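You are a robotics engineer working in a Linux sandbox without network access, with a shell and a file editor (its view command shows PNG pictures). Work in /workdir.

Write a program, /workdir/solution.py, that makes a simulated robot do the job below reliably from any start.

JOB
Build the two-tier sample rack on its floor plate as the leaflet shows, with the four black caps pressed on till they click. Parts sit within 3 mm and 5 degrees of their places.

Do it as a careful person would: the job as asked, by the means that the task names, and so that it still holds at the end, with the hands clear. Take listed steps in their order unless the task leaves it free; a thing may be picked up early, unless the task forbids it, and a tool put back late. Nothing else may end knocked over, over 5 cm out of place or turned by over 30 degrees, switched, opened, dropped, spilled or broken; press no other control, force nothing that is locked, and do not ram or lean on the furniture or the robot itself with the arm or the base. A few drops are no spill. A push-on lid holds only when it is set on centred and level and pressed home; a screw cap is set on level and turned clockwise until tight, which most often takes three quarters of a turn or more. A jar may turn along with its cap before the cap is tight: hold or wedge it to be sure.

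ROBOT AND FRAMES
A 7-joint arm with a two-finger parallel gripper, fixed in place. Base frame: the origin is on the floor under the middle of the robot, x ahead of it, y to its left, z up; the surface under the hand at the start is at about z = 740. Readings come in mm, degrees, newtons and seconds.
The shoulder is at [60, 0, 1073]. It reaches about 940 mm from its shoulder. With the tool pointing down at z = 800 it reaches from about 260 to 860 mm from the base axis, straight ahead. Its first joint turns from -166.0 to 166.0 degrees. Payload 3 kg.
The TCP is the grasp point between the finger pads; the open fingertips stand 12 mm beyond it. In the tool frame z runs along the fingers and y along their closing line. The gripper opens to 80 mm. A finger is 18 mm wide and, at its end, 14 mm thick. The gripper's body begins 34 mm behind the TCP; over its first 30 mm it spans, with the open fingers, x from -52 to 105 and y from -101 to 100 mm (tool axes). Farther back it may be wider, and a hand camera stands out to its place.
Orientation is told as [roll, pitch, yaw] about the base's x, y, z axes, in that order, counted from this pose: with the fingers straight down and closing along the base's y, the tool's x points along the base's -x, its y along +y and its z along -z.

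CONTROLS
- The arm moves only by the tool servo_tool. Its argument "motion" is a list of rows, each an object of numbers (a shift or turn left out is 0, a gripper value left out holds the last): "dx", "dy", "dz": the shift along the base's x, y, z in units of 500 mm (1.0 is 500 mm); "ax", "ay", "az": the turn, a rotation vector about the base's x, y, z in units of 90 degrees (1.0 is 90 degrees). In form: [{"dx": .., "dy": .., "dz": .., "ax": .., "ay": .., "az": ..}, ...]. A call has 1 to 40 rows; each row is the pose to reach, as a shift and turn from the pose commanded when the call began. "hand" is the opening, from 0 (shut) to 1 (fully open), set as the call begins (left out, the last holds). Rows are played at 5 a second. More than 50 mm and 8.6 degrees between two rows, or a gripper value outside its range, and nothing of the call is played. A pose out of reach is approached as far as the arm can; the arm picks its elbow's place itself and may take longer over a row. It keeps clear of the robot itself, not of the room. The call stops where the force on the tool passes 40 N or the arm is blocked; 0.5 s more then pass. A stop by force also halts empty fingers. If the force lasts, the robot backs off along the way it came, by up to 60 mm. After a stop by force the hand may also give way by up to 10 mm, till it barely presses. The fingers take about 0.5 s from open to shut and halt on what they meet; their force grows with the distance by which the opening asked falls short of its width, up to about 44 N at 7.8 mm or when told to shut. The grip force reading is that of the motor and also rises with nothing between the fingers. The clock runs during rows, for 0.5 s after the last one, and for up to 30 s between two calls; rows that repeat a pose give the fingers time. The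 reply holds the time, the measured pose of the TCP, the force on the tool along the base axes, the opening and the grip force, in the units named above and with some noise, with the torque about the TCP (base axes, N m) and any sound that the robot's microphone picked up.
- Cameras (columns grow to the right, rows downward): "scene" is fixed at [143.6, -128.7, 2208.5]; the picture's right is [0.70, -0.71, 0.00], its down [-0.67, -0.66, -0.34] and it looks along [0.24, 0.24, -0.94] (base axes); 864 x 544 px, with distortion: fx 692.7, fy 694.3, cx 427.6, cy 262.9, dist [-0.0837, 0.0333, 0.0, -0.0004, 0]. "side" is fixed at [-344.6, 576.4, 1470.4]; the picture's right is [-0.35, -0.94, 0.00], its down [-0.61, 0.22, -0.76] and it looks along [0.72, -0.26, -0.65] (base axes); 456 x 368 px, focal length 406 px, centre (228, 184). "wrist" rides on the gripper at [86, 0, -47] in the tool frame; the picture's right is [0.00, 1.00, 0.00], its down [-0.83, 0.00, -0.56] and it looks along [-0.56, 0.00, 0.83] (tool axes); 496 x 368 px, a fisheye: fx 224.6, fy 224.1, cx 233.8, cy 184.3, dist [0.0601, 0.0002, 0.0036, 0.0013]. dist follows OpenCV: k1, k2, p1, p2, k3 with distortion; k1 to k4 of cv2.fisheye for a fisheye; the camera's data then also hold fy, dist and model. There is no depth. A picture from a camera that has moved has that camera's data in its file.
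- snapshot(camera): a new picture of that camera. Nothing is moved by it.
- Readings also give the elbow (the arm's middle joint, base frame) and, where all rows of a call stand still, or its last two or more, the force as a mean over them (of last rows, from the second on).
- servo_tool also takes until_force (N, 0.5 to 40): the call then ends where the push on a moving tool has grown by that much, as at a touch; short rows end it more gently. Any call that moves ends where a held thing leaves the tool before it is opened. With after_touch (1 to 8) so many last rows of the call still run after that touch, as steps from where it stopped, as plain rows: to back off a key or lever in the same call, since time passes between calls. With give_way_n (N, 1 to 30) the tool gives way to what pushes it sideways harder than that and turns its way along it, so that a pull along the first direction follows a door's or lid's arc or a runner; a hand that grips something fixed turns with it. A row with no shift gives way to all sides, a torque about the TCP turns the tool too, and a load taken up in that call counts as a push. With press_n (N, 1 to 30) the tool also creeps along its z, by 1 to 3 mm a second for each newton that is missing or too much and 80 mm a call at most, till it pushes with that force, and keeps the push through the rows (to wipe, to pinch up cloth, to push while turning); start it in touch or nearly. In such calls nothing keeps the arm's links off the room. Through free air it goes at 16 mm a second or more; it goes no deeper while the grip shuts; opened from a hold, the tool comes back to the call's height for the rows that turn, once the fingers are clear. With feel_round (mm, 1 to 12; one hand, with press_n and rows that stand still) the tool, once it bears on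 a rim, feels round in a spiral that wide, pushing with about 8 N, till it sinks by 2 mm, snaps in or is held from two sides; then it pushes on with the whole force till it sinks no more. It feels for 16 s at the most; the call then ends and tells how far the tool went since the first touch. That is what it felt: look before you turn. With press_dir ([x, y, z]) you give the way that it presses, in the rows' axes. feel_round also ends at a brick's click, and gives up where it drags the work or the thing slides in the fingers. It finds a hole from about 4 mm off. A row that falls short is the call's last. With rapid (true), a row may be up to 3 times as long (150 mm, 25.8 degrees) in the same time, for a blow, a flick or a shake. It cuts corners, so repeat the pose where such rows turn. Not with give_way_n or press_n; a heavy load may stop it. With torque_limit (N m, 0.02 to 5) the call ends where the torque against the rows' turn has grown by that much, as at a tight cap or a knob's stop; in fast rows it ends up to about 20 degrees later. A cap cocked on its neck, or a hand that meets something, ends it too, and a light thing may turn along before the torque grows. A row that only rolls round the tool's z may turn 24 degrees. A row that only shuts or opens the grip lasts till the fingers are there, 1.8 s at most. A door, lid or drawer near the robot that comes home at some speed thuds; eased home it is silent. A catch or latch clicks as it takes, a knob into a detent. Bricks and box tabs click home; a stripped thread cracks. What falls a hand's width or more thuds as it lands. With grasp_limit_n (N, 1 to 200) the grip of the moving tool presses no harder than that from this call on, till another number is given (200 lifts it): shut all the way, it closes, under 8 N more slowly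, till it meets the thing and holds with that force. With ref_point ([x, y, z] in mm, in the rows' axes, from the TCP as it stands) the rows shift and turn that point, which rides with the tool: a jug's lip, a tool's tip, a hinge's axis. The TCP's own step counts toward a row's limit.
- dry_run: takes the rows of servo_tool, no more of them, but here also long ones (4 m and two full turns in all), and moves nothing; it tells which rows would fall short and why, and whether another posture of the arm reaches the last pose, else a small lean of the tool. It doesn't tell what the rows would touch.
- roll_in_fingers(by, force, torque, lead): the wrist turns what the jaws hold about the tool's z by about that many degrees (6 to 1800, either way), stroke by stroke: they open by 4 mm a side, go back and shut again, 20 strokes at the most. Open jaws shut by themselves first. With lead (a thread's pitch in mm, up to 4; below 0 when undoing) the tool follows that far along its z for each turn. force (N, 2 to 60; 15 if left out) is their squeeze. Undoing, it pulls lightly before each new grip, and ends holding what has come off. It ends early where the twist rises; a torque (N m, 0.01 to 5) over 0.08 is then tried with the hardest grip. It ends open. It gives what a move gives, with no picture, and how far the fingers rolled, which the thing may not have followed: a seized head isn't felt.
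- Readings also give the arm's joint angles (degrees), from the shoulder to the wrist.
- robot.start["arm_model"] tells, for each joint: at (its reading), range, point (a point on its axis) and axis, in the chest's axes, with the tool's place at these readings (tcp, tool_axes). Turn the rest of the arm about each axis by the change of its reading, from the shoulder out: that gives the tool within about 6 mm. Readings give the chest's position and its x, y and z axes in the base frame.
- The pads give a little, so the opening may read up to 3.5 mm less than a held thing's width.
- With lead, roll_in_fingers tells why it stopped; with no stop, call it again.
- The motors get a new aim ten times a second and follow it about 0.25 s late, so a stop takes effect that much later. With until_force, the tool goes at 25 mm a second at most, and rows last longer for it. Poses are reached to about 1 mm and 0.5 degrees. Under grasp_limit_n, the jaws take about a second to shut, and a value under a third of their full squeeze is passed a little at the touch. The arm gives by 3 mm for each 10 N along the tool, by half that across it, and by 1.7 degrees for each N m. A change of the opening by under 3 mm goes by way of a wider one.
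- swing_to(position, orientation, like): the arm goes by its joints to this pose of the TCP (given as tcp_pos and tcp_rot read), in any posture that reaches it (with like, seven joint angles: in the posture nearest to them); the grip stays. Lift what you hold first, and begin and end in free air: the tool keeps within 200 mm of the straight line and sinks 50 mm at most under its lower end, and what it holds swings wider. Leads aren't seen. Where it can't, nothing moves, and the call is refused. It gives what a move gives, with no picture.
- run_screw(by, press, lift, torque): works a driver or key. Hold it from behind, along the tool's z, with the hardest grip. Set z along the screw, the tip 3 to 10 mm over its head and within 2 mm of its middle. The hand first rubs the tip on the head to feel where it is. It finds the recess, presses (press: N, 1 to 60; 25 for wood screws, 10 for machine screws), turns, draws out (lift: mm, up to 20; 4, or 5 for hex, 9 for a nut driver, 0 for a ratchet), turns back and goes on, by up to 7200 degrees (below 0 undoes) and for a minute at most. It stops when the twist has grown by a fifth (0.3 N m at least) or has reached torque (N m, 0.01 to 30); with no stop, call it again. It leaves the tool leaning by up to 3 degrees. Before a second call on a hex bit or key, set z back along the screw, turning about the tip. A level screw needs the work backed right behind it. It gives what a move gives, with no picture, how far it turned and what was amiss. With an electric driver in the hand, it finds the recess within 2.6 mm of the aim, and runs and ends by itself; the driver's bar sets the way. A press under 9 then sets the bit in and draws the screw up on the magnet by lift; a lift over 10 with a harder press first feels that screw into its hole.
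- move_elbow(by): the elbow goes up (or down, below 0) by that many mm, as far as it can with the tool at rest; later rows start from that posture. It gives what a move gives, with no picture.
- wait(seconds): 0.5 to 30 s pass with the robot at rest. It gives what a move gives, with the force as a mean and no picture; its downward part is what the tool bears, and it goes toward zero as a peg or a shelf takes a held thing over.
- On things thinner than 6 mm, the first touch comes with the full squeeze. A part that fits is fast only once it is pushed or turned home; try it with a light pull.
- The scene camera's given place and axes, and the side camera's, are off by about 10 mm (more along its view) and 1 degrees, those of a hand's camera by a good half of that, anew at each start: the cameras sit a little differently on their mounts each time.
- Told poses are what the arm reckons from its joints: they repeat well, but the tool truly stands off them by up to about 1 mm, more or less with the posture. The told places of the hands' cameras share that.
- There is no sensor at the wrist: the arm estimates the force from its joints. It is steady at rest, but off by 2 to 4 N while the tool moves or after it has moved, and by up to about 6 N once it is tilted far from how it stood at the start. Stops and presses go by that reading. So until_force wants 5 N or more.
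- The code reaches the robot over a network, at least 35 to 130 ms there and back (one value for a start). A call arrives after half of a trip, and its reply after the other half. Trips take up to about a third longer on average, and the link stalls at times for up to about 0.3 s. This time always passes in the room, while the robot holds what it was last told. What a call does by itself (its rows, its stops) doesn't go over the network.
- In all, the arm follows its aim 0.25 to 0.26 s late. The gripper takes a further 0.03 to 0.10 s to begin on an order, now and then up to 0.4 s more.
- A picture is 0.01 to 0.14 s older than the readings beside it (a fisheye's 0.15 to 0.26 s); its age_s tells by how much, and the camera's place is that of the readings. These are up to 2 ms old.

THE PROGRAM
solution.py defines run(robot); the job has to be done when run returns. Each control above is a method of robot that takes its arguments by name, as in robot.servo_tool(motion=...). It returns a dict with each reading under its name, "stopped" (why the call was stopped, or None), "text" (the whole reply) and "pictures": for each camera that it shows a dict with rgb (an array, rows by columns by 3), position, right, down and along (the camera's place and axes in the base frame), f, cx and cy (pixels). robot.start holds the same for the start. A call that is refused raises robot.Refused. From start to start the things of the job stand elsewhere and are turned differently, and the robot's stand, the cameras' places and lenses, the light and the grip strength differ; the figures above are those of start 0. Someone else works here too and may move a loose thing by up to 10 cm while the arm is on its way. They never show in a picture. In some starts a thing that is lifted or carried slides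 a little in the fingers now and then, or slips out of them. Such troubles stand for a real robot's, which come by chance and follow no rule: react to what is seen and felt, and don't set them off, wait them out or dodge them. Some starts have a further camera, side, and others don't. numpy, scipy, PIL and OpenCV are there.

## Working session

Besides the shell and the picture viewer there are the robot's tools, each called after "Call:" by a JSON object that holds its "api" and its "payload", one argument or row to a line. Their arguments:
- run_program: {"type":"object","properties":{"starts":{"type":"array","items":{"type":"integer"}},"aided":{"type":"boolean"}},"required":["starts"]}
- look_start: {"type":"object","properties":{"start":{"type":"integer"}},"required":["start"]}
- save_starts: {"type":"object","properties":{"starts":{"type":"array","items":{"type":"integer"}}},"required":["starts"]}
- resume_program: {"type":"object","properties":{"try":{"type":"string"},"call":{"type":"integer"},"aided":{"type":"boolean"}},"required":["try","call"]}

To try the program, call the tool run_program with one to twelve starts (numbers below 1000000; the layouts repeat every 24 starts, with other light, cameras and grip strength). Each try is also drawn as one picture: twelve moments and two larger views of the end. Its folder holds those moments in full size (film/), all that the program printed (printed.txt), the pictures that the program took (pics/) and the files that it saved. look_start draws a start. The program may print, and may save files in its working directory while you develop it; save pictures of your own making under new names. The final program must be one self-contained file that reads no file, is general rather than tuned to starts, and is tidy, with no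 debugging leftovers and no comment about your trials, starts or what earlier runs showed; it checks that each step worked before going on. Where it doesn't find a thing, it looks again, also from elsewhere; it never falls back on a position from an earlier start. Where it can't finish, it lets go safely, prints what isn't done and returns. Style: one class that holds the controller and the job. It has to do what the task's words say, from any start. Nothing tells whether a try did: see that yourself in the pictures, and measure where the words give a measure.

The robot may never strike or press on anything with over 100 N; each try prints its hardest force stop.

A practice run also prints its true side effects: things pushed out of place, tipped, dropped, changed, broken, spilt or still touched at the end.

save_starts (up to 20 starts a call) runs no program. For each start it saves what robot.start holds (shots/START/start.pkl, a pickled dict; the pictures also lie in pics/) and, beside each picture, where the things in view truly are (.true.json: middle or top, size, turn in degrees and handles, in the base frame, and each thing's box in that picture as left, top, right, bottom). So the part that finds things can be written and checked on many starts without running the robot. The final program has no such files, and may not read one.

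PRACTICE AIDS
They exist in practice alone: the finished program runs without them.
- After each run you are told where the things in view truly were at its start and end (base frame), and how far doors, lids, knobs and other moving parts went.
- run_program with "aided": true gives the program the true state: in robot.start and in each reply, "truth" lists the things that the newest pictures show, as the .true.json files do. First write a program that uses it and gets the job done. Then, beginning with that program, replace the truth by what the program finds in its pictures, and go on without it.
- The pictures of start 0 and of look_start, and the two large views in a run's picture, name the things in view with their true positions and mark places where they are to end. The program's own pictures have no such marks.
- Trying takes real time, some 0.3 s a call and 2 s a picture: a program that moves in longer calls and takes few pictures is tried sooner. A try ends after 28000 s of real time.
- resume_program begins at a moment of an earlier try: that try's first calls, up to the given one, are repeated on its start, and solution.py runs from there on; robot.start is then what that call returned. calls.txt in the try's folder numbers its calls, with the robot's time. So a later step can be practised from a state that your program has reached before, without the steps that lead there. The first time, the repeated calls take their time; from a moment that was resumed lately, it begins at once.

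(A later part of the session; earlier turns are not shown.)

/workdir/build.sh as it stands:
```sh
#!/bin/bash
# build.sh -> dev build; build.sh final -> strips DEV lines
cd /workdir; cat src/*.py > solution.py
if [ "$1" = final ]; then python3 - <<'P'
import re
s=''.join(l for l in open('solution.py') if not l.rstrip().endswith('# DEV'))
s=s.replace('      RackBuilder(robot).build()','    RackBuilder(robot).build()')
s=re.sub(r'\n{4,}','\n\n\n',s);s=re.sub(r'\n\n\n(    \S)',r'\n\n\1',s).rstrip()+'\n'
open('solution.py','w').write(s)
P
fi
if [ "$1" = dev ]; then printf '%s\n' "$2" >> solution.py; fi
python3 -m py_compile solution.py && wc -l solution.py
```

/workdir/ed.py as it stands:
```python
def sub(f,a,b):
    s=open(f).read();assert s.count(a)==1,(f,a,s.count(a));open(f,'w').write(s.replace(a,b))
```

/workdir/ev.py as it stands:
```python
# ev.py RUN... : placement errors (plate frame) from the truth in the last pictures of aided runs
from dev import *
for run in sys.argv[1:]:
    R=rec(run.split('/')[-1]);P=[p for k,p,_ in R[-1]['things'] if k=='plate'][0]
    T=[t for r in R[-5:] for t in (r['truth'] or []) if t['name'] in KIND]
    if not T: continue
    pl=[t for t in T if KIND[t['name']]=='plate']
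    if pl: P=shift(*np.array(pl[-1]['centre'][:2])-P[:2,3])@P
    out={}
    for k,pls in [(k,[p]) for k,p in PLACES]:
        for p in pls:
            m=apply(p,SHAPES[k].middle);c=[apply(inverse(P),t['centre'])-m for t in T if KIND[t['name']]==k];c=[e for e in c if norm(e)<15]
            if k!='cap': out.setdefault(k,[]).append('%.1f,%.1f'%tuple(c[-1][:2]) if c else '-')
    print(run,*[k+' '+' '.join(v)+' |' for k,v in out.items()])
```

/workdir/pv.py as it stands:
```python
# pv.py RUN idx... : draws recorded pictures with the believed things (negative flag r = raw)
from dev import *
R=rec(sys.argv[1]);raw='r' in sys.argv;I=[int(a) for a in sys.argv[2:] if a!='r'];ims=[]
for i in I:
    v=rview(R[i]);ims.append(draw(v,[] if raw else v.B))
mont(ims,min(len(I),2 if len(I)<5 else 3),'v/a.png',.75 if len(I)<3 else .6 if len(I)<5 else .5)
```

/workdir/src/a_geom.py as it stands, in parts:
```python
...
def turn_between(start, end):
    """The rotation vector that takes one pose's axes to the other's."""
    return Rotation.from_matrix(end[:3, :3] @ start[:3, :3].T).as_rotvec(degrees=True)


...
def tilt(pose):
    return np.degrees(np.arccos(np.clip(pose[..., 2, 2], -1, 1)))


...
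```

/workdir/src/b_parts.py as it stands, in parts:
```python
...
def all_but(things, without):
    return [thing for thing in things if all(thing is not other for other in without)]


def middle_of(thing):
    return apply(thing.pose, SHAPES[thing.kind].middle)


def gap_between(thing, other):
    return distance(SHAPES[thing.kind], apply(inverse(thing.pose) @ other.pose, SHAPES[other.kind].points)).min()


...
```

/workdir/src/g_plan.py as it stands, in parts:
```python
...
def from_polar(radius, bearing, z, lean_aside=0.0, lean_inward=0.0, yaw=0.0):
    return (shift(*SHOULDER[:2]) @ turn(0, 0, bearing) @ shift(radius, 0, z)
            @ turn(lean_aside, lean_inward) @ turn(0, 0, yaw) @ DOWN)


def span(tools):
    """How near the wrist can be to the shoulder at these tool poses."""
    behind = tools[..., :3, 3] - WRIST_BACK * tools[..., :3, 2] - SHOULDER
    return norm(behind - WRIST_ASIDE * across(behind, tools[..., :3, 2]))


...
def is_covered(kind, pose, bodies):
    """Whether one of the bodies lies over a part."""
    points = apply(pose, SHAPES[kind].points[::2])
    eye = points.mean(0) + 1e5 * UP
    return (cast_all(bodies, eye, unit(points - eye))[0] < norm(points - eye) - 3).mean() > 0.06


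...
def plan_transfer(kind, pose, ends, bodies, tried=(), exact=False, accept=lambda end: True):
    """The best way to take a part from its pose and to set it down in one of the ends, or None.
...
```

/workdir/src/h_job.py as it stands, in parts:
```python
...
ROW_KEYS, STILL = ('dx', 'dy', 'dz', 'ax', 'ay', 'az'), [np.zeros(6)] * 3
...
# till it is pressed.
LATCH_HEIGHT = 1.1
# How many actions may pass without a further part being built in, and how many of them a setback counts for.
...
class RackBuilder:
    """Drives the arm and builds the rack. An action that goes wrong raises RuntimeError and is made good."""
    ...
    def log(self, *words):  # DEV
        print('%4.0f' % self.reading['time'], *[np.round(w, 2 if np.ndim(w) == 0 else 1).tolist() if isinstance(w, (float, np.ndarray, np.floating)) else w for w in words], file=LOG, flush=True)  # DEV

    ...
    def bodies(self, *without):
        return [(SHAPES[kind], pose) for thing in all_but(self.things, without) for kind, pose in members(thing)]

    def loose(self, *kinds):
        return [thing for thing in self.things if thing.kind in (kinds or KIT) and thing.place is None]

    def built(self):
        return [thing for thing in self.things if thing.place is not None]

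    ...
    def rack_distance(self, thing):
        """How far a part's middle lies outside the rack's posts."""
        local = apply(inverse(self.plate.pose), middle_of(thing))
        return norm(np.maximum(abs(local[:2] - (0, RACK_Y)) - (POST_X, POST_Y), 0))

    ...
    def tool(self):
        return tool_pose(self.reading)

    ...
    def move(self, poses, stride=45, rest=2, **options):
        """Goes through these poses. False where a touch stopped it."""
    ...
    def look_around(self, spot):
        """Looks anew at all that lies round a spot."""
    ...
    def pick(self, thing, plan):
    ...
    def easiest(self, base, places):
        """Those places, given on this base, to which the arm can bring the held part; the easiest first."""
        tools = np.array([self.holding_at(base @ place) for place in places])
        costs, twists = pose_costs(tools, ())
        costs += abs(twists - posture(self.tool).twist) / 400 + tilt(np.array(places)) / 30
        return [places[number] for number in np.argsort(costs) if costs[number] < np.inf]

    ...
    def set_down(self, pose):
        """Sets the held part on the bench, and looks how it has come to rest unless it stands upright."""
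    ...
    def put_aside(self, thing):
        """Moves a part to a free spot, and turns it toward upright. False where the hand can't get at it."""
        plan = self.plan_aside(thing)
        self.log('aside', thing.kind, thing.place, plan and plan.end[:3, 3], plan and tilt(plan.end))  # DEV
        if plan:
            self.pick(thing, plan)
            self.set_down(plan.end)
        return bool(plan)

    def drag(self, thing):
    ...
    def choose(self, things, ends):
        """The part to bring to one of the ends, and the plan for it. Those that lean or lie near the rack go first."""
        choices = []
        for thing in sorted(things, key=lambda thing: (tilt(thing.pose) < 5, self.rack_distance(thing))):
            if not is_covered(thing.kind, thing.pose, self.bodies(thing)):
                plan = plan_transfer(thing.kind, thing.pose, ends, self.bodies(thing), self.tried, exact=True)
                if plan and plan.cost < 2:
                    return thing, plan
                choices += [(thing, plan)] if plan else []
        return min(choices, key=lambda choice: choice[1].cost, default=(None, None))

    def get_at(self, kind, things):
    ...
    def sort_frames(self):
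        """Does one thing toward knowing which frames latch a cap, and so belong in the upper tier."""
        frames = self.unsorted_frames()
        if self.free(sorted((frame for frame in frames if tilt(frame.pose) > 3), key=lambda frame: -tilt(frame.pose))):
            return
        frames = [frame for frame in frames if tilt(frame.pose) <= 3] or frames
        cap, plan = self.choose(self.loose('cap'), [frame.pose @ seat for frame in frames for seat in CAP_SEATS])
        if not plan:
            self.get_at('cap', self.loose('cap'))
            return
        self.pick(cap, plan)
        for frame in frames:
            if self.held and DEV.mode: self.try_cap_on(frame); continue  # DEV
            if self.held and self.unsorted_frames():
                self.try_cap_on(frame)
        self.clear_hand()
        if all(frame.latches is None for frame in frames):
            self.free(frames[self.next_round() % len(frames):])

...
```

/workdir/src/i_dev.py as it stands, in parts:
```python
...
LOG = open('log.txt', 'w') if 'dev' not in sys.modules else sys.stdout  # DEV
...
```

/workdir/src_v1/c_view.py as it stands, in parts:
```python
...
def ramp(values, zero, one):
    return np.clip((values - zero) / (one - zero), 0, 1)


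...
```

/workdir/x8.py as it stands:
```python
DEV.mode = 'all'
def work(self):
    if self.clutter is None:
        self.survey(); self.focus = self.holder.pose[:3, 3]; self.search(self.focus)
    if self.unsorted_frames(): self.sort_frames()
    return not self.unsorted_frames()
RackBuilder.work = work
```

```bash
cd /workdir; for s in 3 6; do grep -v "rack by\|width\|entry\|swung\|in hand" runs/015_start$s/log.txt | sed -E 's/#[0-9]+ //g' | awk '/ aim /{printf "%s/%s(%s) ", $3,$4,$7; next}{print}' | cut -c1-260; done
```

```text
  53 mount [4.0, 1.9, -5.3] [0.0, -0.1, -0.3] plate [600.7, -108.4, 740.0] -94.34 q 0.89
  53 missing {}
  53 PICK cap tilt 0.0 [494.7, 25.6, 763.7, -9.8, -11.4, -40.7] grasp [-2.3, 0.0, 23.7] open 37 cost 1.66
  90 refit cap None [509.3, 212.0, 740.0] by 2.18 q 0.86
 100 refit frame None [366.9, 189.6, 740.0] by 0.88 q 0.84
 107 rail 1.29 [-1.1, 0.2, 5.3]
 110 refit frame None [366.6, 189.5, 740.0] by 0.29 q 0.86
 115 seat [0.1, 0.4, 7.5] [-0.1, 0.3, 0.1]
2.1/2.7(0.0]) 1.6/1.5(-0.2]) 1.1/1.6(0.3]) 0.6/0.7(-0.1]) 0.1/0.7(0.1]) -0.4/0.2(1.1]) -0.9/0.2(4.0]) -1.4/0.2(3.5]) -1.9/0.2(7.0])  126 LATCH 0.2 False [366.6, 189.5, 740.0]
 131 refit frame None [583.1, 381.8, 740.0] by 0.8 q 0.83
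 139 rail 0.77 [0.1, 1.0, 4.6]
 141 refit frame None [583.0, 381.5, 740.0] by 0.34 q 0.88
 147 seat [-0.4, -0.4, 7.4] [0.0, 0.6, 0.5]
2.4/2.9(1.3]) 1.9/1.8(1.4]) 1.4/1.9(1.6]) 0.9/1.4(3.1]) 0.4/1.4(4.6]) -0.1/1.4(4.5]) -0.6/1.3(5.8])  155 LATCH 1.3 False [583.0, 381.5, 740.0]
 160 refit frame None [614.1, 171.4, 755.0] by 0.48 q 0.84
 167 rail 1.69 [-2.8, 0.2, 4.5]
 170 refit frame None [614.6, 171.1, 755.0] by 0.51 q 0.72
 171 refit frame None [615.1, 171.4, 755.0] by 0.58 q 0.66
 177 seat [0.1, 0.2, 6.8] [-0.9, 1.0, 0.9]
2.9/2.2(-0.5]) 2.4/2.2(-0.7]) 1.9/1.3(-0.4]) 1.4/1.3(-0.2]) 0.9/0.5(-0.5]) 0.4/0.6(-0.6]) -0.1/0.2(1.0]) -0.6/0.2(1.2]) -1.1/0.2(1.9]) -1.6/0.2(3.4])  188 LATCH 0.2 False [615.1, 171.4, 755.0]
 192 refit frame None [645.6, 242.7, 755.0] by 0.61 q 0.84
 200 rail 1.47 [0.2, 0.8, 3.2]
 202 refit frame None [645.1, 243.4, 755.0] by 0.88 q 0.72
 208 seat [0.2, 0.1, 6.5] [1.1, 0.8, 0.1]
2.9/2.3(1.0]) 2.4/2.4(0.7]) 1.9/1.5(-0.3]) 1.4/1.5(-0.6]) 0.9/1.4(2.1]) 0.4/1.4(2.1]) -0.1/1.4(3.8]) -0.6/1.4(3.7])  217 LATCH 1.4 False [645.1, 243.4, 755.0]
 232 set down at 2.29 [-1.2, -0.4, -0.4] tilt 15.0 [674.5, -47.2, 765.6, 0.1, -0.2, -72.6]
  57 mount [-4.7, -0.5, 7.4] [-0.1, -0.1, -0.2] plate [511.0, 300.5, 740.0] -48.45 q 0.92
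  57 found frame [396.8, 543.4, 754.6] 26.62 rack 169.35
  57 missing {}
  57 aside frame None [616.4, 28.5, 740.0] 0.0
  57 PICK frame tilt 26.62 [603.6, 61.3, 817.6, 20.0, 0.2, -107.9] grasp [4.2, -50.0, 62.2] open 27.6 cost 4.12
  89 refit frame None [397.5, 543.2, 754.6] by 0.82 q 0.9
 108 set down at 2.06 [-2.3, 2.5, -3.4] tilt 0.0 [560.3, -2.2, 802.7, -1.6, 47.1, 2.1]
 112 PICK cap tilt 0.0 [378.5, 51.9, 764.0, 0.0, 0.0, 3.6] grasp [-0.0, 0.0, 24.0] open 37 cost 0.59
 116 refit cap None [294.6, 298.2, 740.0] by 1.24 q 0.87
 127 refit frame None [415.9, 477.0, 755.0] by 1.12 q 0.83
 134 rail 1.44 [-1.3, -0.4, 1.8]
 137 refit frame None [415.6, 477.3, 755.0] by 0.56 q 0.88
 143 seat [0.5, -0.5, 6.9] [0.8, 0.6, -1.4]
2.7/3.3(-1.9]) 2.2/1.9(-0.4]) 1.7/2.0(0.0]) 1.2/1.0(0.1]) 0.7/1.1(0.1]) 0.2/0.1(0.0]) -0.3/0.2(0.3]) -0.8/0.0(1.7]) -1.3/0.0(2.1]) -1.8/0.0(3.2])  154 LATCH 0.0 False [415.6, 477.3, 755.0]
 160 refit frame None [288.2, 697.5, 740.0] by 0.44 q 0.91
 168 rail 0.91 [2.1, -0.3, 2.7]
 170 refit frame None [288.7, 697.0, 740.0] by 1.22 q 0.9
 176 seat [0.2, -0.1, 7.1] [0.8, 0.8, -1.5]
2.6/2.0(-1.4]) 2.1/2.1(-1.4]) 1.6/1.2(-0.3]) 1.1/1.2(-0.4]) 0.6/1.1(1.6]) 0.1/1.1(1.4]) -0.4/1.1(4.0]) -0.9/1.1(3.8])  186 LATCH 1.1 False [288.7, 697.0, 740.0]
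 193 refit frame None [615.5, 29.7, 740.0] by 2.29 q 0.87
 201 rail 1.09 [0.1, 0.0, 0.2]
 204 refit frame None [615.7, 29.4, 740.0] by 0.48 q 0.85
 209 seat [0.0, 0.3, 6.7] [1.5, 0.5, -0.2]
2.8/2.4(-1.7]) 2.3/2.4(-1.9]) 1.8/1.3(-1.5]) 1.3/1.4(-1.6]) 0.8/0.3(-1.7]) 0.3/0.3(-1.7]) -0.2/-0.2(0.4]) -0.7/-0.2(0.4]) -1.2/-0.2(1.3]) -1.7/-0.2(3.4]) -2.2/-0.2(3.2])  222 LATCH -0.2 False [615.7, 29.4, 740.0]
 229 refit frame None [331.0, 562.7, 756.2] by 4.38 q 0.59
 230 refit frame None [331.1, 562.4, 756.2] by 0.76 q 0.53
 238 rail -0.49 [-1.5, -0.1, 3.8]
 241 refit frame None [331.3, 562.4, 756.2] by 0.58 q 0.56
 246 seat [0.3, -0.4, 7.1] [2.3, 1.0, 0.3]
2.8/2.3(0.6]) 2.3/2.4(0.9]) 1.8/2.4(0.9]) 1.3/1.7(1.1]) 0.8/1.5(3.1]) 0.3/1.4(3.6]) -0.2/1.3(5.7]) -0.7/1.3(5.2])  256 LATCH 1.3 False [331.3, 562.4, 756.2]
 272 set down at 0.7 [-2.5, 1.3, -1.9] tilt 0.0 [620.3, 88.1, 764.3, 0.1, 0.0, -28.0]
```

```bash
cd /workdir && python3 - <<'P'
from ed import sub
h='src/h_job.py'
sub(h,"LATCH_HEIGHT = 1.1","LATCH_HEIGHT = 1.3")
sub(h,"tilt(np.array(places)) / 30","tilt(np.array(places)) / 15")
sub(h,'''        """The part to bring to one of the ends, and the plan for it. Those that lean or lie near the rack go first."""
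        choices = []
        for thing in sorted(things, key=lambda thing: (tilt(thing.pose) < 5, self.rack_distance(thing))):
            if not is_covered(thing.kind, thing.pose, self.bodies(thing)):
                plan = plan_transfer(thing.kind, thing.pose, ends, self.bodies(thing), self.tried, exact=True)
                if plan and plan.cost < 2:
                    return thing, plan
                choices += [(thing, plan)] if plan else []
        return min(choices, key=lambda choice: choice[1].cost, default=(None, None))
''','''        """The part to bring to one of the ends, and the plan for it. Those that lie near the rack go first."""
        choices = [(thing, plan_transfer(thing.kind, thing.pose, ends, self.bodies(thing), self.tried, exact=True))
                   for thing in things if not is_covered(thing.kind, thing.pose, self.bodies(thing))]
        return min((choice for choice in choices if choice[1]), default=(None, None),
                   key=lambda choice: choice[1].cost + ramp(self.rack_distance(choice[0]), 0, 250))
''')
sub(h,'''        if plan:
            self.pick(thing, plan)
            self.set_down(plan.end)
        return bool(plan)
''','''        if not plan:
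            return False
        touched = [other for other in all_but(self.loose() + self.built(), [thing])
                   if thing.place is None and gap_between(thing, other) < 3]
        self.pick(thing, plan)
        self.set_down(plan.end)
        if touched:
            self.look_around(middle_of(touched[0]))
        return True
''')
P
./build.sh
```

```text
1891 solution.py
```

Call:
{"api": "run_program", "payload": {
  "starts": [2,4,5,7],
  "aided": true
}}

```text
start 2: the program ran to its end; ended at 775 s after 323 calls; force stops 0; side effects: none; picture: runs/016_start2/film.png
truly, at the start (base frame, mm): rack floor plate middle [417.0, 384.0, 756.0], turned -50.0 degrees; end frame middle [318.0, 702.0, 800.0], turned 51.0 degrees; end frame middle [493.0, 538.0, 800.0], turned -142.0 degrees; rack beam middle [245.0, 370.0, 751.0], turned -38.0 degrees; rack beam middle [423.0, 207.0, 751.0], turned -44.0 degrees; deck bar middle [683.0, 313.0, 748.0], turned 66.0 degrees; deck bar middle [571.0, 194.0, 748.0], turned 94.0 degrees; deck bar middle [635.0, 89.0, 748.0], turned 68.0 degrees; end frame middle [134.0, 715.0, 800.0], turned 139.0 degrees; end frame middle [245.0, 632.0, 815.0], turned -78.0 degrees; rack beam middle [174.0, 339.0, 751.0], turned -39.0 degrees; rack beam middle [369.0, 164.0, 751.0], turned -24.0 degrees; deck bar middle [821.0, 119.0, 748.0], turned -83.0 degrees; deck bar middle [571.0, -1.0, 748.0], turned 155.0 degrees; deck bar middle [766.0, 183.0, 748.0], turned 141.0 degrees; guard bollard middle [246.0, 767.0, 763.0], turned 62.0 degrees
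truly, at the end (base frame, mm): rack floor plate middle [417.0, 384.0, 756.0], turned -50.0 degrees; end frame middle [318.0, 702.0, 800.0], turned 51.0 degrees; end frame middle [493.0, 538.0, 800.0], turned -142.0 degrees; rack beam middle [245.0, 370.0, 751.0], turned -38.0 degrees; rack beam middle [423.0, 207.0, 751.0], turned -44.0 degrees; deck bar middle [683.0, 313.0, 748.0], turned 66.0 degrees; deck bar middle [571.0, 194.0, 748.0], turned 94.0 degrees; deck bar middle [635.0, 89.0, 748.0], turned 68.0 degrees; end frame middle [134.0, 715.0, 800.0], turned 139.0 degrees; end frame middle [245.0, 632.0, 815.0], turned -78.0 degrees; rack beam middle [174.0, 339.0, 751.0], turned -39.0 degrees; rack beam middle [369.0, 164.0, 751.0], turned -24.0 degrees; deck bar middle [821.0, 119.0, 748.0], turned -83.0 degrees; deck bar middle [571.0, -1.0, 748.0], turned 155.0 degrees; deck bar middle [766.0, 183.0, 748.0], turned 141.0 degrees; guard bollard middle [246.0, 767.0, 763.0], turned 62.0 degrees
Setback: the fingers missed a bollard.
Setback: a bollard slipped out of the fingers.
Setback: a pose was out of reach.
Setback: a pose was out of reach.
Setback: a pose was out of reach.
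Setback: a pose was out of reach.
Setback: a pose was out of reach.
Setback: a pose was out of reach.
Setback: a pose was out of reach.
Setback: a pose was out of reach.
Setback: a pose was out of reach.
Setback: a pose was out of reach.
Setback: a pose was out of reach.
Setback: a pose was out of reach.
Not done: 2 x bollard, 4 x frame, 4 x beam, 6 x bar, 4 x cap

start 4: the program ran to its end; ended at 1095 s after 548 calls; force stops 0; side effects: none; picture: runs/016_start4/film.png
truly, at the start (base frame, mm): rack floor plate middle [591.0, 325.0, 756.0], turned -43.0 degrees; end frame middle [527.0, 434.0, 766.0], turned 123.0 degrees; end frame middle [505.0, 610.0, 808.0], turned -76.0 degrees; rack beam middle [391.0, 337.0, 751.0], turned -40.0 degrees; rack beam middle [523.0, 133.0, 751.0], turned 87.0 degrees; deck bar middle [800.0, 184.0, 748.0], turned 32.0 degrees; deck bar middle [651.0, -4.0, 748.0], turned -18.0 degrees; deck bar middle [758.0, 123.0, 748.0], turned 52.0 degrees; end frame middle [345.0, 552.0, 808.0], turned -118.0 degrees; end frame middle [318.0, 721.0, 800.0], turned -17.0 degrees; rack beam middle [369.0, 271.0, 751.0], turned -49.0 degrees; rack beam middle [324.0, 240.0, 751.0], turned 131.0 degrees; deck bar middle [920.0, 68.0, 748.0], turned 7.0 degrees; deck bar middle [725.0, -55.0, 748.0], turned 148.0 degrees; deck bar middle [824.0, -25.0, 748.0], turned 49.0 degrees; guard bollard middle [422.0, 398.0, 763.0], turned -130.0 degrees
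truly, at the end (base frame, mm): rack floor plate middle [591.0, 325.0, 756.0], turned -43.0 degrees; end frame middle [673.0, 261.0, 811.0], turned 137.0 degrees; end frame middle [523.0, 403.0, 811.0], turned -43.0 degrees; rack beam middle [633.0, 368.0, 830.0], turned -43.0 degrees; rack beam middle [565.0, 295.0, 830.0], turned 137.0 degrees; deck bar middle [599.0, 333.0, 831.0], turned 137.0 degrees; deck bar middle [641.0, 293.0, 831.0], turned -43.0 degrees; deck bar middle [556.0, 372.0, 831.0], turned 136.0 degrees; end frame middle [673.0, 261.0, 911.0], turned 137.0 degrees; end frame middle [524.0, 403.0, 911.0], turned -43.0 degrees; rack beam middle [633.0, 368.0, 930.0], turned -44.0 degrees; rack beam middle [564.0, 295.0, 930.0], turned 136.0 degrees; deck bar middle [640.0, 292.0, 931.0], turned -43.0 degrees; deck bar middle [599.0, 332.0, 931.0], turned 137.0 degrees; deck bar middle [557.0, 372.0, 931.0], turned 136.0 degrees; guard bollard middle [463.0, 350.0, 774.0], turned -138.0 degrees
Setback: a beam slipped out of the fingers.
The rack is built.

start 5: the program ran to its end; ended at 1469 s after 706 calls; force stops 0; side effects: none; picture: runs/016_start5/film.png
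truly, at the start (base frame, mm): rack floor plate middle [528.0, 342.0, 756.0], turned 143.0 degrees; end frame middle [416.0, 541.0, 808.0], turned -101.0 degrees; end frame middle [79.0, 641.0, 800.0], turned -41.0 degrees; rack beam middle [286.0, 338.0, 751.0], turned -44.0 degrees; rack beam middle [452.0, 166.0, 751.0], turned -42.0 degrees; deck bar middle [667.0, 205.0, 748.0], turned -44.0 degrees; deck bar middle [686.0, 97.0, 748.0], turned -36.0 degrees; deck bar middle [711.0, -36.0, 748.0], turned -166.0 degrees; end frame middle [127.0, 559.0, 754.0], turned -147.0 degrees; end frame middle [222.0, 713.0, 800.0], turned 119.0 degrees; rack beam middle [263.0, 307.0, 751.0], turned -45.0 degrees; rack beam middle [413.0, 109.0, 751.0], turned 120.0 degrees; deck bar middle [599.0, -89.0, 748.0], turned 52.0 degrees; deck bar middle [584.0, 29.0, 748.0], turned -139.0 degrees; deck bar middle [865.0, 158.0, 748.0], turned -51.0 degrees; guard bollard middle [46.0, 549.0, 763.0], turned 151.0 degrees
truly, at the end (base frame, mm): rack floor plate middle [528.0, 342.0, 756.0], turned 143.0 degrees; end frame middle [439.0, 396.0, 811.0], turned -37.0 degrees; end frame middle [604.0, 272.0, 811.0], turned 143.0 degrees; rack beam middle [492.0, 294.0, 930.0], turned -37.0 degrees; rack beam middle [492.0, 294.0, 830.0], turned -37.0 degrees; deck bar middle [523.0, 335.0, 931.0], turned -36.0 degrees; deck bar middle [569.0, 300.0, 931.0], turned -37.0 degrees; deck bar middle [476.0, 369.0, 831.0], turned 143.0 degrees; end frame middle [440.0, 396.0, 911.0], turned -37.0 degrees; end frame middle [605.0, 272.0, 911.0], turned 143.0 degrees; rack beam middle [552.0, 374.0, 930.0], turned -37.0 degrees; rack beam middle [552.0, 374.0, 830.0], turned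 143.0 degrees; deck bar middle [569.0, 301.0, 831.0], turned 143.0 degrees; deck bar middle [522.0, 335.0, 831.0], turned -37.0 degrees; deck bar middle [477.0, 369.0, 931.0], turned -37.0 degrees; guard bollard middle [657.0, 332.0, 774.0], turned 48.0 degrees
Setback: a plate is not where it was.
Setback: a bollard seems to be upside down.
Setback: a frame slipped out of the fingers.
Setback: the fingers missed a bar.
The rack is built.

start 7: the program ran to its end; ended at 1006 s after 510 calls; force stops 0; side effects: none; picture: runs/016_start7/film.png
truly, at the start (base frame, mm): rack floor plate middle [533.0, -112.0, 756.0], turned 105.0 degrees; end frame middle [428.0, 136.0, 808.0], turned -79.0 degrees; end frame middle [470.0, 408.0, 808.0], turned 23.0 degrees; rack beam middle [330.0, 22.0, 751.0], turned -96.0 degrees; rack beam middle [317.0, -283.0, 751.0], turned 89.0 degrees; deck bar middle [478.0, -344.0, 748.0], turned -176.0 degrees; deck bar middle [578.0, -606.0, 748.0], turned -58.0 degrees; deck bar middle [576.0, -362.0, 748.0], turned -170.0 degrees; end frame middle [411.0, 298.0, 808.0], turned 86.0 degrees; end frame middle [578.0, 366.0, 800.0], turned 22.0 degrees; rack beam middle [276.0, -44.0, 751.0], turned -98.0 degrees; rack beam middle [263.0, -348.0, 751.0], turned 99.0 degrees; deck bar middle [357.0, -320.0, 748.0], turned -5.0 degrees; deck bar middle [551.0, -491.0, 748.0], turned 38.0 degrees; deck bar middle [375.0, -535.0, 748.0], turned 90.0 degrees; guard bollard middle [317.0, 164.0, 763.0], turned -81.0 degrees
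truly, at the end (base frame, mm): rack floor plate middle [533.0, -112.0, 756.0], turned 105.0 degrees; end frame middle [550.0, -215.0, 811.0], turned 105.0 degrees; end frame middle [496.0, -16.0, 811.0], turned -75.0 degrees; rack beam middle [475.0, -129.0, 830.0], turned -75.0 degrees; rack beam middle [474.0, -128.0, 930.0], turned 105.0 degrees; deck bar middle [522.0, -115.0, 831.0], turned 105.0 degrees; deck bar middle [508.0, -60.0, 931.0], turned -75.0 degrees; deck bar middle [538.0, -172.0, 831.0], turned -74.0 degrees; end frame middle [495.0, -16.0, 911.0], turned -74.0 degrees; end frame middle [550.0, -215.0, 911.0], turned 105.0 degrees; rack beam middle [571.0, -103.0, 930.0], turned -74.0 degrees; rack beam middle [571.0, -102.0, 830.0], turned 105.0 degrees; deck bar middle [523.0, -116.0, 931.0], turned 105.0 degrees; deck bar middle [508.0, -59.0, 831.0], turned 105.0 degrees; deck bar middle [538.0, -172.0, 931.0], turned 105.0 degrees; guard bollard middle [629.0, -200.0, 774.0], turned -159.0 degrees
Setback: a pose was out of reach.
The rack is built.
```

```bash
cd /workdir; cp -r src src_v2; cat > lg.sh <<'EOF'
#!/bin/bash
# lg.sh RUNPREFIX : the notable lines of each try
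for d in runs/$1*; do echo "== $d t=$(sed 's/#[0-9]* //g' $d/log.txt | awk 'NF{t=$1}END{print t}') snaps=$(grep -c 'heard: snap' $d/log.txt) latch=$(grep LATCH $d/log.txt | sed 's/.*LATCH //' | awk '{printf "%s%s ",$1,($2=="True"?"!":"")}') $(tail -1 $d/printed.txt | cut -c1-150)"; grep -E "TROUBLE|>>|felt|aside|DRAG|found|INJECT|missing \{'" $d/log.txt | grep -v "heard: snap\|stops so far\|the tool went since\|it sank and\|left the tool\|heard: thud"| sed "s,; the commanded pose is now the measured one,," | sed -E 's/(#[0-9]+ )+(#[0-9]+ )/\2/; s/([0-9]{2})\.[0-9]+/\1/g' | cut -c1-${W:-150} | head -${N:-14}; done
EOF
W=200 N=24 ./lg.sh 016; python3 ev.py 016_start4 016_start5 016_start7
```

```text
== runs/016_start2 t=773 snaps=0 latch= Not done: 2 x bollard, 4 x frame, 4 x beam, 6 x bar, 4 x cap
  55 missing {'bollard': 1}
 101 found bollard [246, 767, 740] 0.0 rack 299
 101 aside cap None [690, -33, 740] 0.0
 195 TROUBLE the fingers missed a bollard
 213 found bollard [73, 543, 740] 0.0 rack 267
 240 TROUBLE a bollard slipped out of the fingers
 262 found bollard [238, 477, 750] 90 rack 101
 262 aside bollard None [669, 213, 750] 90
 322 aside bollard None [688, 225, 740] 0.0
 337   >> out of reach, approached as far as the arm can: row 6 (row 6: the arm is stretched; short by 6.0 mm and 0.0 degrees) [708, 242, 809] 37
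 337 TROUBLE a pose was out of reach
 366 aside bollard None [719, -109, 740] 0.0
 383   >> out of reach, approached as far as the arm can: row 6 (row 6: the arm is stretched; short by 5.0 mm and 0.0 degrees) [709, 241, 808] 38
 383 TROUBLE a pose was out of reach
 408 aside bollard None [687, 226, 740] 0.0
 424   >> out of reach, approached as far as the arm can: row 6 (row 6: the arm is stretched; short by 5.0 mm and 0.0 degrees) [709, 241, 809] 38
 424 TROUBLE a pose was out of reach
 452 aside bollard None [688, 225, 740] 0.0
 468   >> out of reach, approached as far as the arm can: row 6 (row 6: the arm is stretched; short by 5.0 mm and 0.0 degrees) [709, 241, 808] 38
 468 TROUBLE a pose was out of reach
 496 aside bollard None [719, -109, 740] 0.0
 513   >> out of reach, approached as far as the arm can: row 6 (row 6: the arm is stretched; short by 6.0 mm and 0.0 degrees) [708, 242, 809] 38
 513 TROUBLE a pose was out of reach
 540 aside bollard None [717, -108, 740] 0.0
== runs/016_start4 t=1095 snaps=4 latch=-0.1 1.0 1.3  The rack is built.
  57 found frame [487, 479, 759] 90 rack 11
  57 aside frame None [196, 497, 740] 0.0
 179 aside frame None [775, -151, 799] 90
 229 aside frame None [775, -90, 740] 0.0
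 258 aside frame None [340, 472, 740] 0.0
 703 TROUBLE a beam slipped out of the fingers
 728 found beam [409, 222, 740] 0.0 rack 159
 854 aside bar None None None
 854 DRAG bar [869, 5.0, 773, -0.2, -28, 149] [-91, -7.2]
1095 missing {'beam': 1}
== runs/016_start5 t=1469 snaps=4 latch=-0.1 1.3 0.1  The rack is built.
  53 found frame [177, 590, 749] 78 rack 340
  53 found bollard [45, 547, 786] 180 rack 403
  53 aside bollard None [746, -158, 750] 90
 144 aside bollard None [649, -51, 740] 0.0
 203 TROUBLE a plate is not where it was
 276 felt [1.7, -0.8, 22] [-1.6, -2.2, 5.8]
 301 felt [1.4, 0.1, 22] [-0.8, -1.2, 6.2]
 302 TROUBLE a bollard seems to be upside down
 356 aside bollard None [723, 89, 750] 90
 412 aside bollard None [747, 56, 740] 0.0
 506 aside frame None [763, 75, 740] 0.0
 534 aside frame None [146, 539, 740] 0.0
 693 aside bar None [766, -122, 740] 0.0
 970 TROUBLE a frame slipped out of the fingers
 989 found frame [222, 709, 740] 0.0 rack 370
1199 TROUBLE the fingers missed a bar
1218 found bar [926, 214, 740] 0.0 rack 302
1218 aside bar None [718, 86, 740] 0.0
1469 missing {'frame': 1, 'beam': 1, 'bollard': 2}
== runs/016_start7 t=1005 snaps=4 latch=1.2 0.1 0.1  The rack is built.
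 151 aside frame None [407, -442, 740] 0.0
 178 aside frame None [356, -618, 740] 0.0
 217 aside frame None [718, 274, 740] 0.0
 452   >> out of reach, approached as far as the arm can: row 1 (row 1: the arm would meet the robot's body; short by 5.0 mm and 0.0 degrees) [336, 43, 835] 21
 452 TROUBLE a pose was out of reach
1005 missing {'bollard': 1}
016_start4 bollard -0.0,-0.1 - | frame 0.4,-0.3 0.1,0.1 1.1,0.4 0.1,0.1 | beam 0.8,0.1 1.8,0.3 0.8,0.1 1.1,-0.4 | bar 0.3,1.3 0.2,-0.1 0.3,1.3 0.9,0.6 0.9,0.6 0.2,-0.2 |
016_start5 bollard 0.6,1.0 - | frame 0.6,0.7 0.2,-0.1 -0.2,0.2 -0.6,-0.7 | beam 0.2,0.0 -0.1,0.0 0.2,0.0 -0.1,0.0 | bar 0.6,-0.8 0.6,-1.6 -0.2,-0.6 -0.2,-1.4 0.0,-0.8 -1.0,-1.1 |
016_start7 bollard -0.4,0.9 - | frame -0.4,1.0 -1.0,0.1 -0.4,1.0 -0.7,1.1 | beam -1.0,0.4 -0.4,0.7 0.3,1.1 -1.4,1.0 | bar 0.0,1.4 -1.2,1.1 -0.2,0.0 -1.2,0.7 -1.1,1.1 -1.2,0.3 |
```

```bash
cd /workdir && sed -E 's/(#[0-9]+ )+(#[0-9]+ )/\2/' runs/016_start2/log.txt | awk '/aside cap/{f=1} f' | grep -v "rack by\|in hand" | head -36 | cut -c1-200; echo; grep -B6 -A8 "plate is not" runs/016_start5/log.txt | cut -c1-150; grep -B5 "out of reach, " runs/016_start7/log.txt | cut -c1-150; tail -12 runs/016_start5/log.txt | cut -c1-150
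```

```text
 101 aside cap None [690.1, -33.1, 740.0] 0.0
 101 PICK cap tilt 0.0 [525.2, 71.7, 755.0, -0.0, -0.0, -16.7] grasp [0.0, 0.0, 15.0] open 37 cost 0.07
 137 swung 38.91 to -1.91 [70.1, 11.1, 1.6, 132.2, -1.0, 36.9, 17.2] in 1.8
#21  141 refit cap None [224.6, 499.9, 740.0] by 1.35 q 0.85
 147 width 18.4 off [-0.3, 0.2, -0.7] [-0.8, -0.2, 0.9]
 155 swung 55.12 to -0.01 [-3.1, 35.2, 0.1, 108.5, -0.3, 35.9, -2.7] in 1.3
 160 set down at 0.05 [-1.9, -1.4, -0.1] tilt 0.0 [631.4, -3.0, 755.6, -0.1, 0.2, 2.9]
 164 PICK bollard tilt 0.0 [542.3, 88.5, 774.0, 0.0, 0.0, -30.9] grasp [0.0, 0.0, 34.0] open 38 cost 0.17
 180 swung 44.91 to -2.81 [86.4, 13.4, 2.1, 128.7, -0.7, 38.0, 31.2] in 1.7
#23  183 refit bollard None [74.1, 541.9, 740.0] by 0.18 q 0.57
 193 width 23.9 off [0.5, -0.9, -0.7] [-1.0, 0.4, 0.7]
 195 TROUBLE the fingers missed a bollard
 213 found bollard [73.4, 543.6, 740.0] 0.0 rack 267.83
 213 missing {}
 213 PICK bollard tilt 0.0 [543.8, 88.6, 774.0, -0.0, -0.0, 124.2] grasp [0.0, 0.0, 34.0] open 38 cost 0.18
#29  230 refit bollard None [73.6, 543.2, 740.0] by 0.5 q 0.54
 236 width 19.7 off [0.1, 0.4, -0.0] [-0.1, -0.9, 2.1]
 240   >> heard: thud [297.7, 418.1, 825.0] 0.0
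 240   >> stopped in row 13: the held thing left the tool; the commanded pose is now the measured one [297.7, 418.1, 825.0] 0.0
 240 TROUBLE a bollard slipped out of the fingers
 262 found bollard [238.9, 477.8, 750.0] 90.0 rack 101.62
 262 missing {}
 262 aside bollard None [669.1, 213.2, 750.0] 90.0
 262 PICK bollard tilt 90.0 [519.4, 70.3, 756.0, 0.0, 0.0, 39.7] grasp [-6.0, 0.0, 12.0] open 30 cost 6.73
#35  283 refit bollard None [238.7, 477.9, 750.0] by 0.22 q 0.68
 289 width 19.3 off [0.4, 0.5, -0.5] [-0.7, -1.1, -0.4]
 296 swung 73.42 to -1.42 [19.1, 38.5, 0.5, 102.2, -1.1, 39.0, -9.9] in 1.5
 302 set down at 0.48 [-2.0, 0.1, 0.5] tilt 90.0 [656.9, 19.5, 756.4, 0.3, -0.0, 10.3]
#40  322 swung 67.32 to -5.73 [17.1, 26.8, 2.7, 106.2, 0.8, 33.0, -188.0] in 1.6
 322 missing {}
 322 aside bollard None [688.1, 225.2, 740.0] 0.0
 322 PICK bollard tilt 90.0 [677.9, 20.0, 760.4, -5.0, 29.6, 189.6] grasp [-10.4, 0.0, 34.0] open 38 cost 5.36
#42  335 refit bollard None [667.2, 214.8, 750.0] by 0.65 q 0.37
 337   >> out of reach, approached as far as the arm can: row 6 (row 6: the arm is stretched; short by 6.0 mm and 0.0 degrees) [708.6, 242.0, 809.5] 37.6
 337 TROUBLE a pose was out of reach
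 352 swung 116.44 to 0.86 [23.2, 29.7, -0.5, 96.9, 8.0, 51.0, 105.2] in 3.0

 177 set down at 2.76 [0.9, -1.3, -2.6] tilt 0.0 [598.5, -5.8, 782.7, 49.0, 35.0, -54.1]
 181 PICK bollard tilt 0.0 [494.4, 57.4, 774.0, 0.0, 0.0, 34.0] grasp [0.0, 0.0, 34.0] open 38 cost 0.09
#25  192 refit bollard None [326.6, 416.7, 740.0] by 0.37 q 0.48
 198 width 19.5 off [-0.3, 0.0, 0.2] [-0.6, -0.1, -1.3]
#26  203 in hand by [0.0, 0.3, -0.6] [-0.0, 0.0, -0.0] q 0.67
 203 rack by [-0.8, -2.6, -0.0] -2.49 q 0.39
 203 TROUBLE a plate is not where it was
#27  208 in hand by [0.0, 0.1, -0.0] [-0.0, -0.0, 0.0] q 0.64
 213 set down at 0.19 [0.0, -1.6, -0.1] tilt 0.0 [683.2, -11.1, 773.4, 0.1, -0.1, 41.0]
#28 #29 #30  232 swung 32.8 to -2.34 [26.5, 29.1, 1.1, 97.0, -7.7, 56.8, -61.2] in 1.2
#31 #32  235 rack by [5.3, -6.7, -0.0] -2.51 q 0.85
 235 missing {}
 235 PICK bollard tilt 0.0 [592.0, -5.0, 774.0, 0.0, -0.0, 35.0] grasp [0.0, 0.0, 34.0] open 38 cost 0.09
#33  243 refit bollard None [649.0, -51.5, 740.0] by 0.75 q 0.39
 249 width 19.6 off [0.2, -0.4, -0.4] [-0.8, -0.6, -0.6]
#42  443 rack by [0.1, -0.1, 0.0] 0.05 q 0.8
 443 PLACED frame [0.2, 0.7, 0.0] [-0.0, 0.0, -0.1] q 0.82
 443 PICK beam tilt 0.0 [274.8, 8.9, 755.0, -0.0, 0.0, 74.6] grasp [-20.0, -0.0, 15.0] open 22 cost 0.43
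 448 swung 34.76 to -34.76 [29.8, -13.0, -26.8, 173.7, -18.9, 19.0, -62.1] in 0.9
#43  451 refit beam None [329.9, 22.8, 740.0] by 0.86 q 0.93
 452   >> out of reach, approached as far as the arm can: row 1 (row 1: the arm would meet the robot's body; short by 5.0 mm and 0.0 degrees) [336.0, 
1439 entry off [-0.1, 0.2, 24.9]
1443   >> heard: snap [405.0, 359.7, 971.8] 18.4
1443 seat [0.5, 0.1, 0.6] [0.1, -0.9, -1.1]
#146 1448 rack by [-0.2, -0.4, 0.0] -0.15 q 0.72
1448 PLACED cap [0.5, 0.1, 0.0] [0.0, -0.0, -0.0] q 0.75
1455 cap pressed -0.84 [-5.9, -8.3, 25.1] clicked True
#147 #148 #149 #150 1469 rack by [-0.4, 0.4, 0.0] -0.11 q 0.67
1469 refit frame 3 [433.5, 399.7, 751.0] by 0.56 q 0.45
1469 refit beam 5 [551.1, 372.8, 819.0] by 1.38 q 0.49
1469 refit bollard 1 [480.9, 463.1, 751.0] by 1.07 q 0.3
1469 refit bollard 0 [659.5, 333.3, 751.0] by 2.07 q 0.04
1469 missing {'frame': 1, 'beam': 1, 'bollard': 2}
```

```bash
cd /workdir && grep -E "rack by|mount" runs/016_start5/log.txt | head -4 | cut -c1-150; python3 - <<'P'
import re,glob
q=sorted(float(l.split()[-1]) for f in glob.glob('/workdir/runs/016_start[457]/log.txt') for l in open(f) if 'rack by' in l);print(len(q),q[:14])
P
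cat > x9.py <<'EOF'
def work(self):
    self.move([from_polar(420,0,1000)])
    for lean in (0,15,30):
      for yaw in (-90,-45,0,45,90,135,180):
        out=[]
        for z in (755,800,835,880):
            lo,hi,why=150,400,''
            while hi-lo>8:
                r=(lo+hi)/2
                poses=[from_polar(420,0,z,0,lean,yaw/2),from_polar(420,0,z,0,lean,yaw*.99),from_polar(r,0,z,0,lean,yaw*.99)]
                steps=[np.r_[(p[:3,3]-self.tool[:3,3])/500,turn_between(self.tool,p)/90] for p in poses]
                a=self.robot.dry_run(motion=[dict(zip(ROW_KEYS,map(float,s))) for s in steps])
                if 'would fall short' in a: lo=r;why=str(a['would fall short'])
                else: hi=r
            out.append('%d(%d %s)'%(hi,span(from_polar(hi,0,z,0,lean,yaw)),'body' if 'body' in why else why[7:28]))
        print(lean,yaw,*out,file=LOG)
    return True
RackBuilder.work = work
EOF
./build.sh dev "$(cat x9.py)"
```

```text
#14 #15   53 mount [1.6, 3.2, 6.5] [-0.4, -0.0, 0.1] plate [527.1, 341.4, 740.0] 143.22 q 0.81
#22  144 rack by [-5.4, 6.8, 0.0] 2.53 q 0.59
 203 rack by [-0.8, -2.6, -0.0] -2.49 q 0.39
#31 #32  235 rack by [5.3, -6.7, -0.0] -2.51 q 0.85
141 [0.39, 0.51, 0.52, 0.59, 0.61, 0.61, 0.63, 0.65, 0.65, 0.66, 0.67, 0.67, 0.67, 0.68]
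1909 solution.py
```

Call:
{"api": "run_program", "payload": {
  "starts": [7],
  "aided": true
}}

```text
start 7: the program ran to its end; ended at 53 s after 421 calls; force stops 0; side effects: none; picture: runs/017_start7/film.png
truly, at the start (base frame, mm): rack floor plate middle [533.0, -112.0, 756.0], turned 105.0 degrees; end frame middle [428.0, 136.0, 808.0], turned -79.0 degrees; end frame middle [470.0, 408.0, 808.0], turned 23.0 degrees; rack beam middle [330.0, 22.0, 751.0], turned -96.0 degrees; rack beam middle [317.0, -283.0, 751.0], turned 89.0 degrees; deck bar middle [478.0, -344.0, 748.0], turned -176.0 degrees; deck bar middle [578.0, -606.0, 748.0], turned -58.0 degrees; deck bar middle [576.0, -362.0, 748.0], turned -170.0 degrees; end frame middle [411.0, 298.0, 808.0], turned 86.0 degrees; end frame middle [578.0, 366.0, 800.0], turned 22.0 degrees; rack beam middle [276.0, -44.0, 751.0], turned -98.0 degrees; rack beam middle [263.0, -348.0, 751.0], turned 99.0 degrees; deck bar middle [357.0, -320.0, 748.0], turned -5.0 degrees; deck bar middle [551.0, -491.0, 748.0], turned 38.0 degrees; deck bar middle [375.0, -535.0, 748.0], turned 90.0 degrees; guard bollard middle [317.0, 164.0, 763.0], turned -81.0 degrees
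truly, at the end (base frame, mm): rack floor plate middle [533.0, -112.0, 756.0], turned 105.0 degrees; end frame middle [428.0, 136.0, 808.0], turned -79.0 degrees; end frame middle [470.0, 408.0, 808.0], turned 23.0 degrees; rack beam middle [330.0, 22.0, 751.0], turned -96.0 degrees; rack beam middle [317.0, -283.0, 751.0], turned 89.0 degrees; deck bar middle [478.0, -344.0, 748.0], turned -176.0 degrees; deck bar middle [578.0, -606.0, 748.0], turned -58.0 degrees; deck bar middle [576.0, -362.0, 748.0], turned -170.0 degrees; end frame middle [411.0, 298.0, 808.0], turned 86.0 degrees; end frame middle [578.0, 366.0, 800.0], turned 22.0 degrees; rack beam middle [276.0, -44.0, 751.0], turned -98.0 degrees; rack beam middle [263.0, -348.0, 751.0], turned 99.0 degrees; deck bar middle [357.0, -320.0, 748.0], turned -5.0 degrees; deck bar middle [551.0, -491.0, 748.0], turned 38.0 degrees; deck bar middle [375.0, -535.0, 748.0], turned 90.0 degrees; guard bollard middle [317.0, 164.0, 763.0], turned -81.0 degrees
The rack is built.
```

```bash
cd /workdir && cat runs/017_start7/log.txt; python3 pv.py 016_start2 23 29
```

```text
0 -90 204(158 row 3: joint 4, 6 at ) 235(160 row 3: joint 4 at its) 259(173 row 3: joint 4 at its) 259(172 row 3: joint 4 at its)
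0 -45 165(133 body) 235(160 row 3: joint 4 at its) 259(173 row 3: joint 4 at its) 259(172 row 3: joint 4 at its)
0 0 212(164 body) 235(160 row 3: joint 4 at its) 259(173 row 3: joint 4 at its) 259(172 row 3: joint 4 at its)
0 45 165(133 body) 235(160 row 3: joint 4 at its) 259(173 row 3: joint 4 at its) 259(172 row 3: joint 4 at its)
0 90 204(158 body) 235(160 row 3: joint 4 at its) 259(173 row 3: joint 4 at its) 259(172 row 3: joint 4 at its)
0 135 165(133 body) 243(168 row 3: joint 4 at its) 259(173 row 3: joint 4 at its) 259(172 row 3: joint 4 at its)
0 180 157(128 ) 275(197 body) 282(196 row 3: joint 4 at its) 282(195 row 3: joint 4, 7 at )
15 -90 189(183 row 3: joint 4, 7 at ) 196(172 row 3: joint 4 at its) 204(174 row 3: joint 4 at its) 196(169 row 3: joint 2, 4 at )
15 -45 173(170 row 3: joint 4 at its) 196(172 row 3: joint 4 at its) 204(174 row 3: joint 4 at its) 196(169 row 3: joint 2, 4 at )
15 0 181(176 body) 196(172 row 3: joint 4 at its) 204(174 row 3: joint 4 at its) 196(169 row 3: joint 2, 4 at )
15 45 165(163 row 3: joint 4 at its) 196(172 row 3: joint 4 at its) 204(174 row 3: joint 4 at its) 196(169 row 3: joint 2, 4 at )
15 90 189(183 body) 196(172 row 3: joint 4 at its) 204(174 row 3: joint 4 at its) 196(169 row 3: joint 2, 4 at )
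15 135 165(163 row 3: joint 4 at its) 196(172 row 3: joint 4 at its) 204(174 row 3: joint 4 at its) 196(169 row 3: joint 2, 4 at )
15 180 204(197 body) 220(195 row 3: joint 4, 7 at ) 228(197 row 3: joint 4 at its) 220(192 body)
30 -90 165(215 row 3: joint 4 at its) 157(192 ) 157(186 ) 157(189 )
30 -45 157(208 ) 157(192 ) 157(186 ) 157(189 )
30 0 157(208 ) 157(192 ) 157(186 ) 157(189 )
30 45 157(208 ) 157(192 ) 157(186 ) 157(189 )
30 90 165(215 body) 157(192 ) 157(186 ) 157(189 )
30 135 157(208 ) 157(192 ) 157(186 ) 157(189 )
30 180 157(208 ) 165(200 row 3: joint 4 at its) 173(202 row 3: joint 4 at its) 165(197 row 3: joint 4, 7 at )
```

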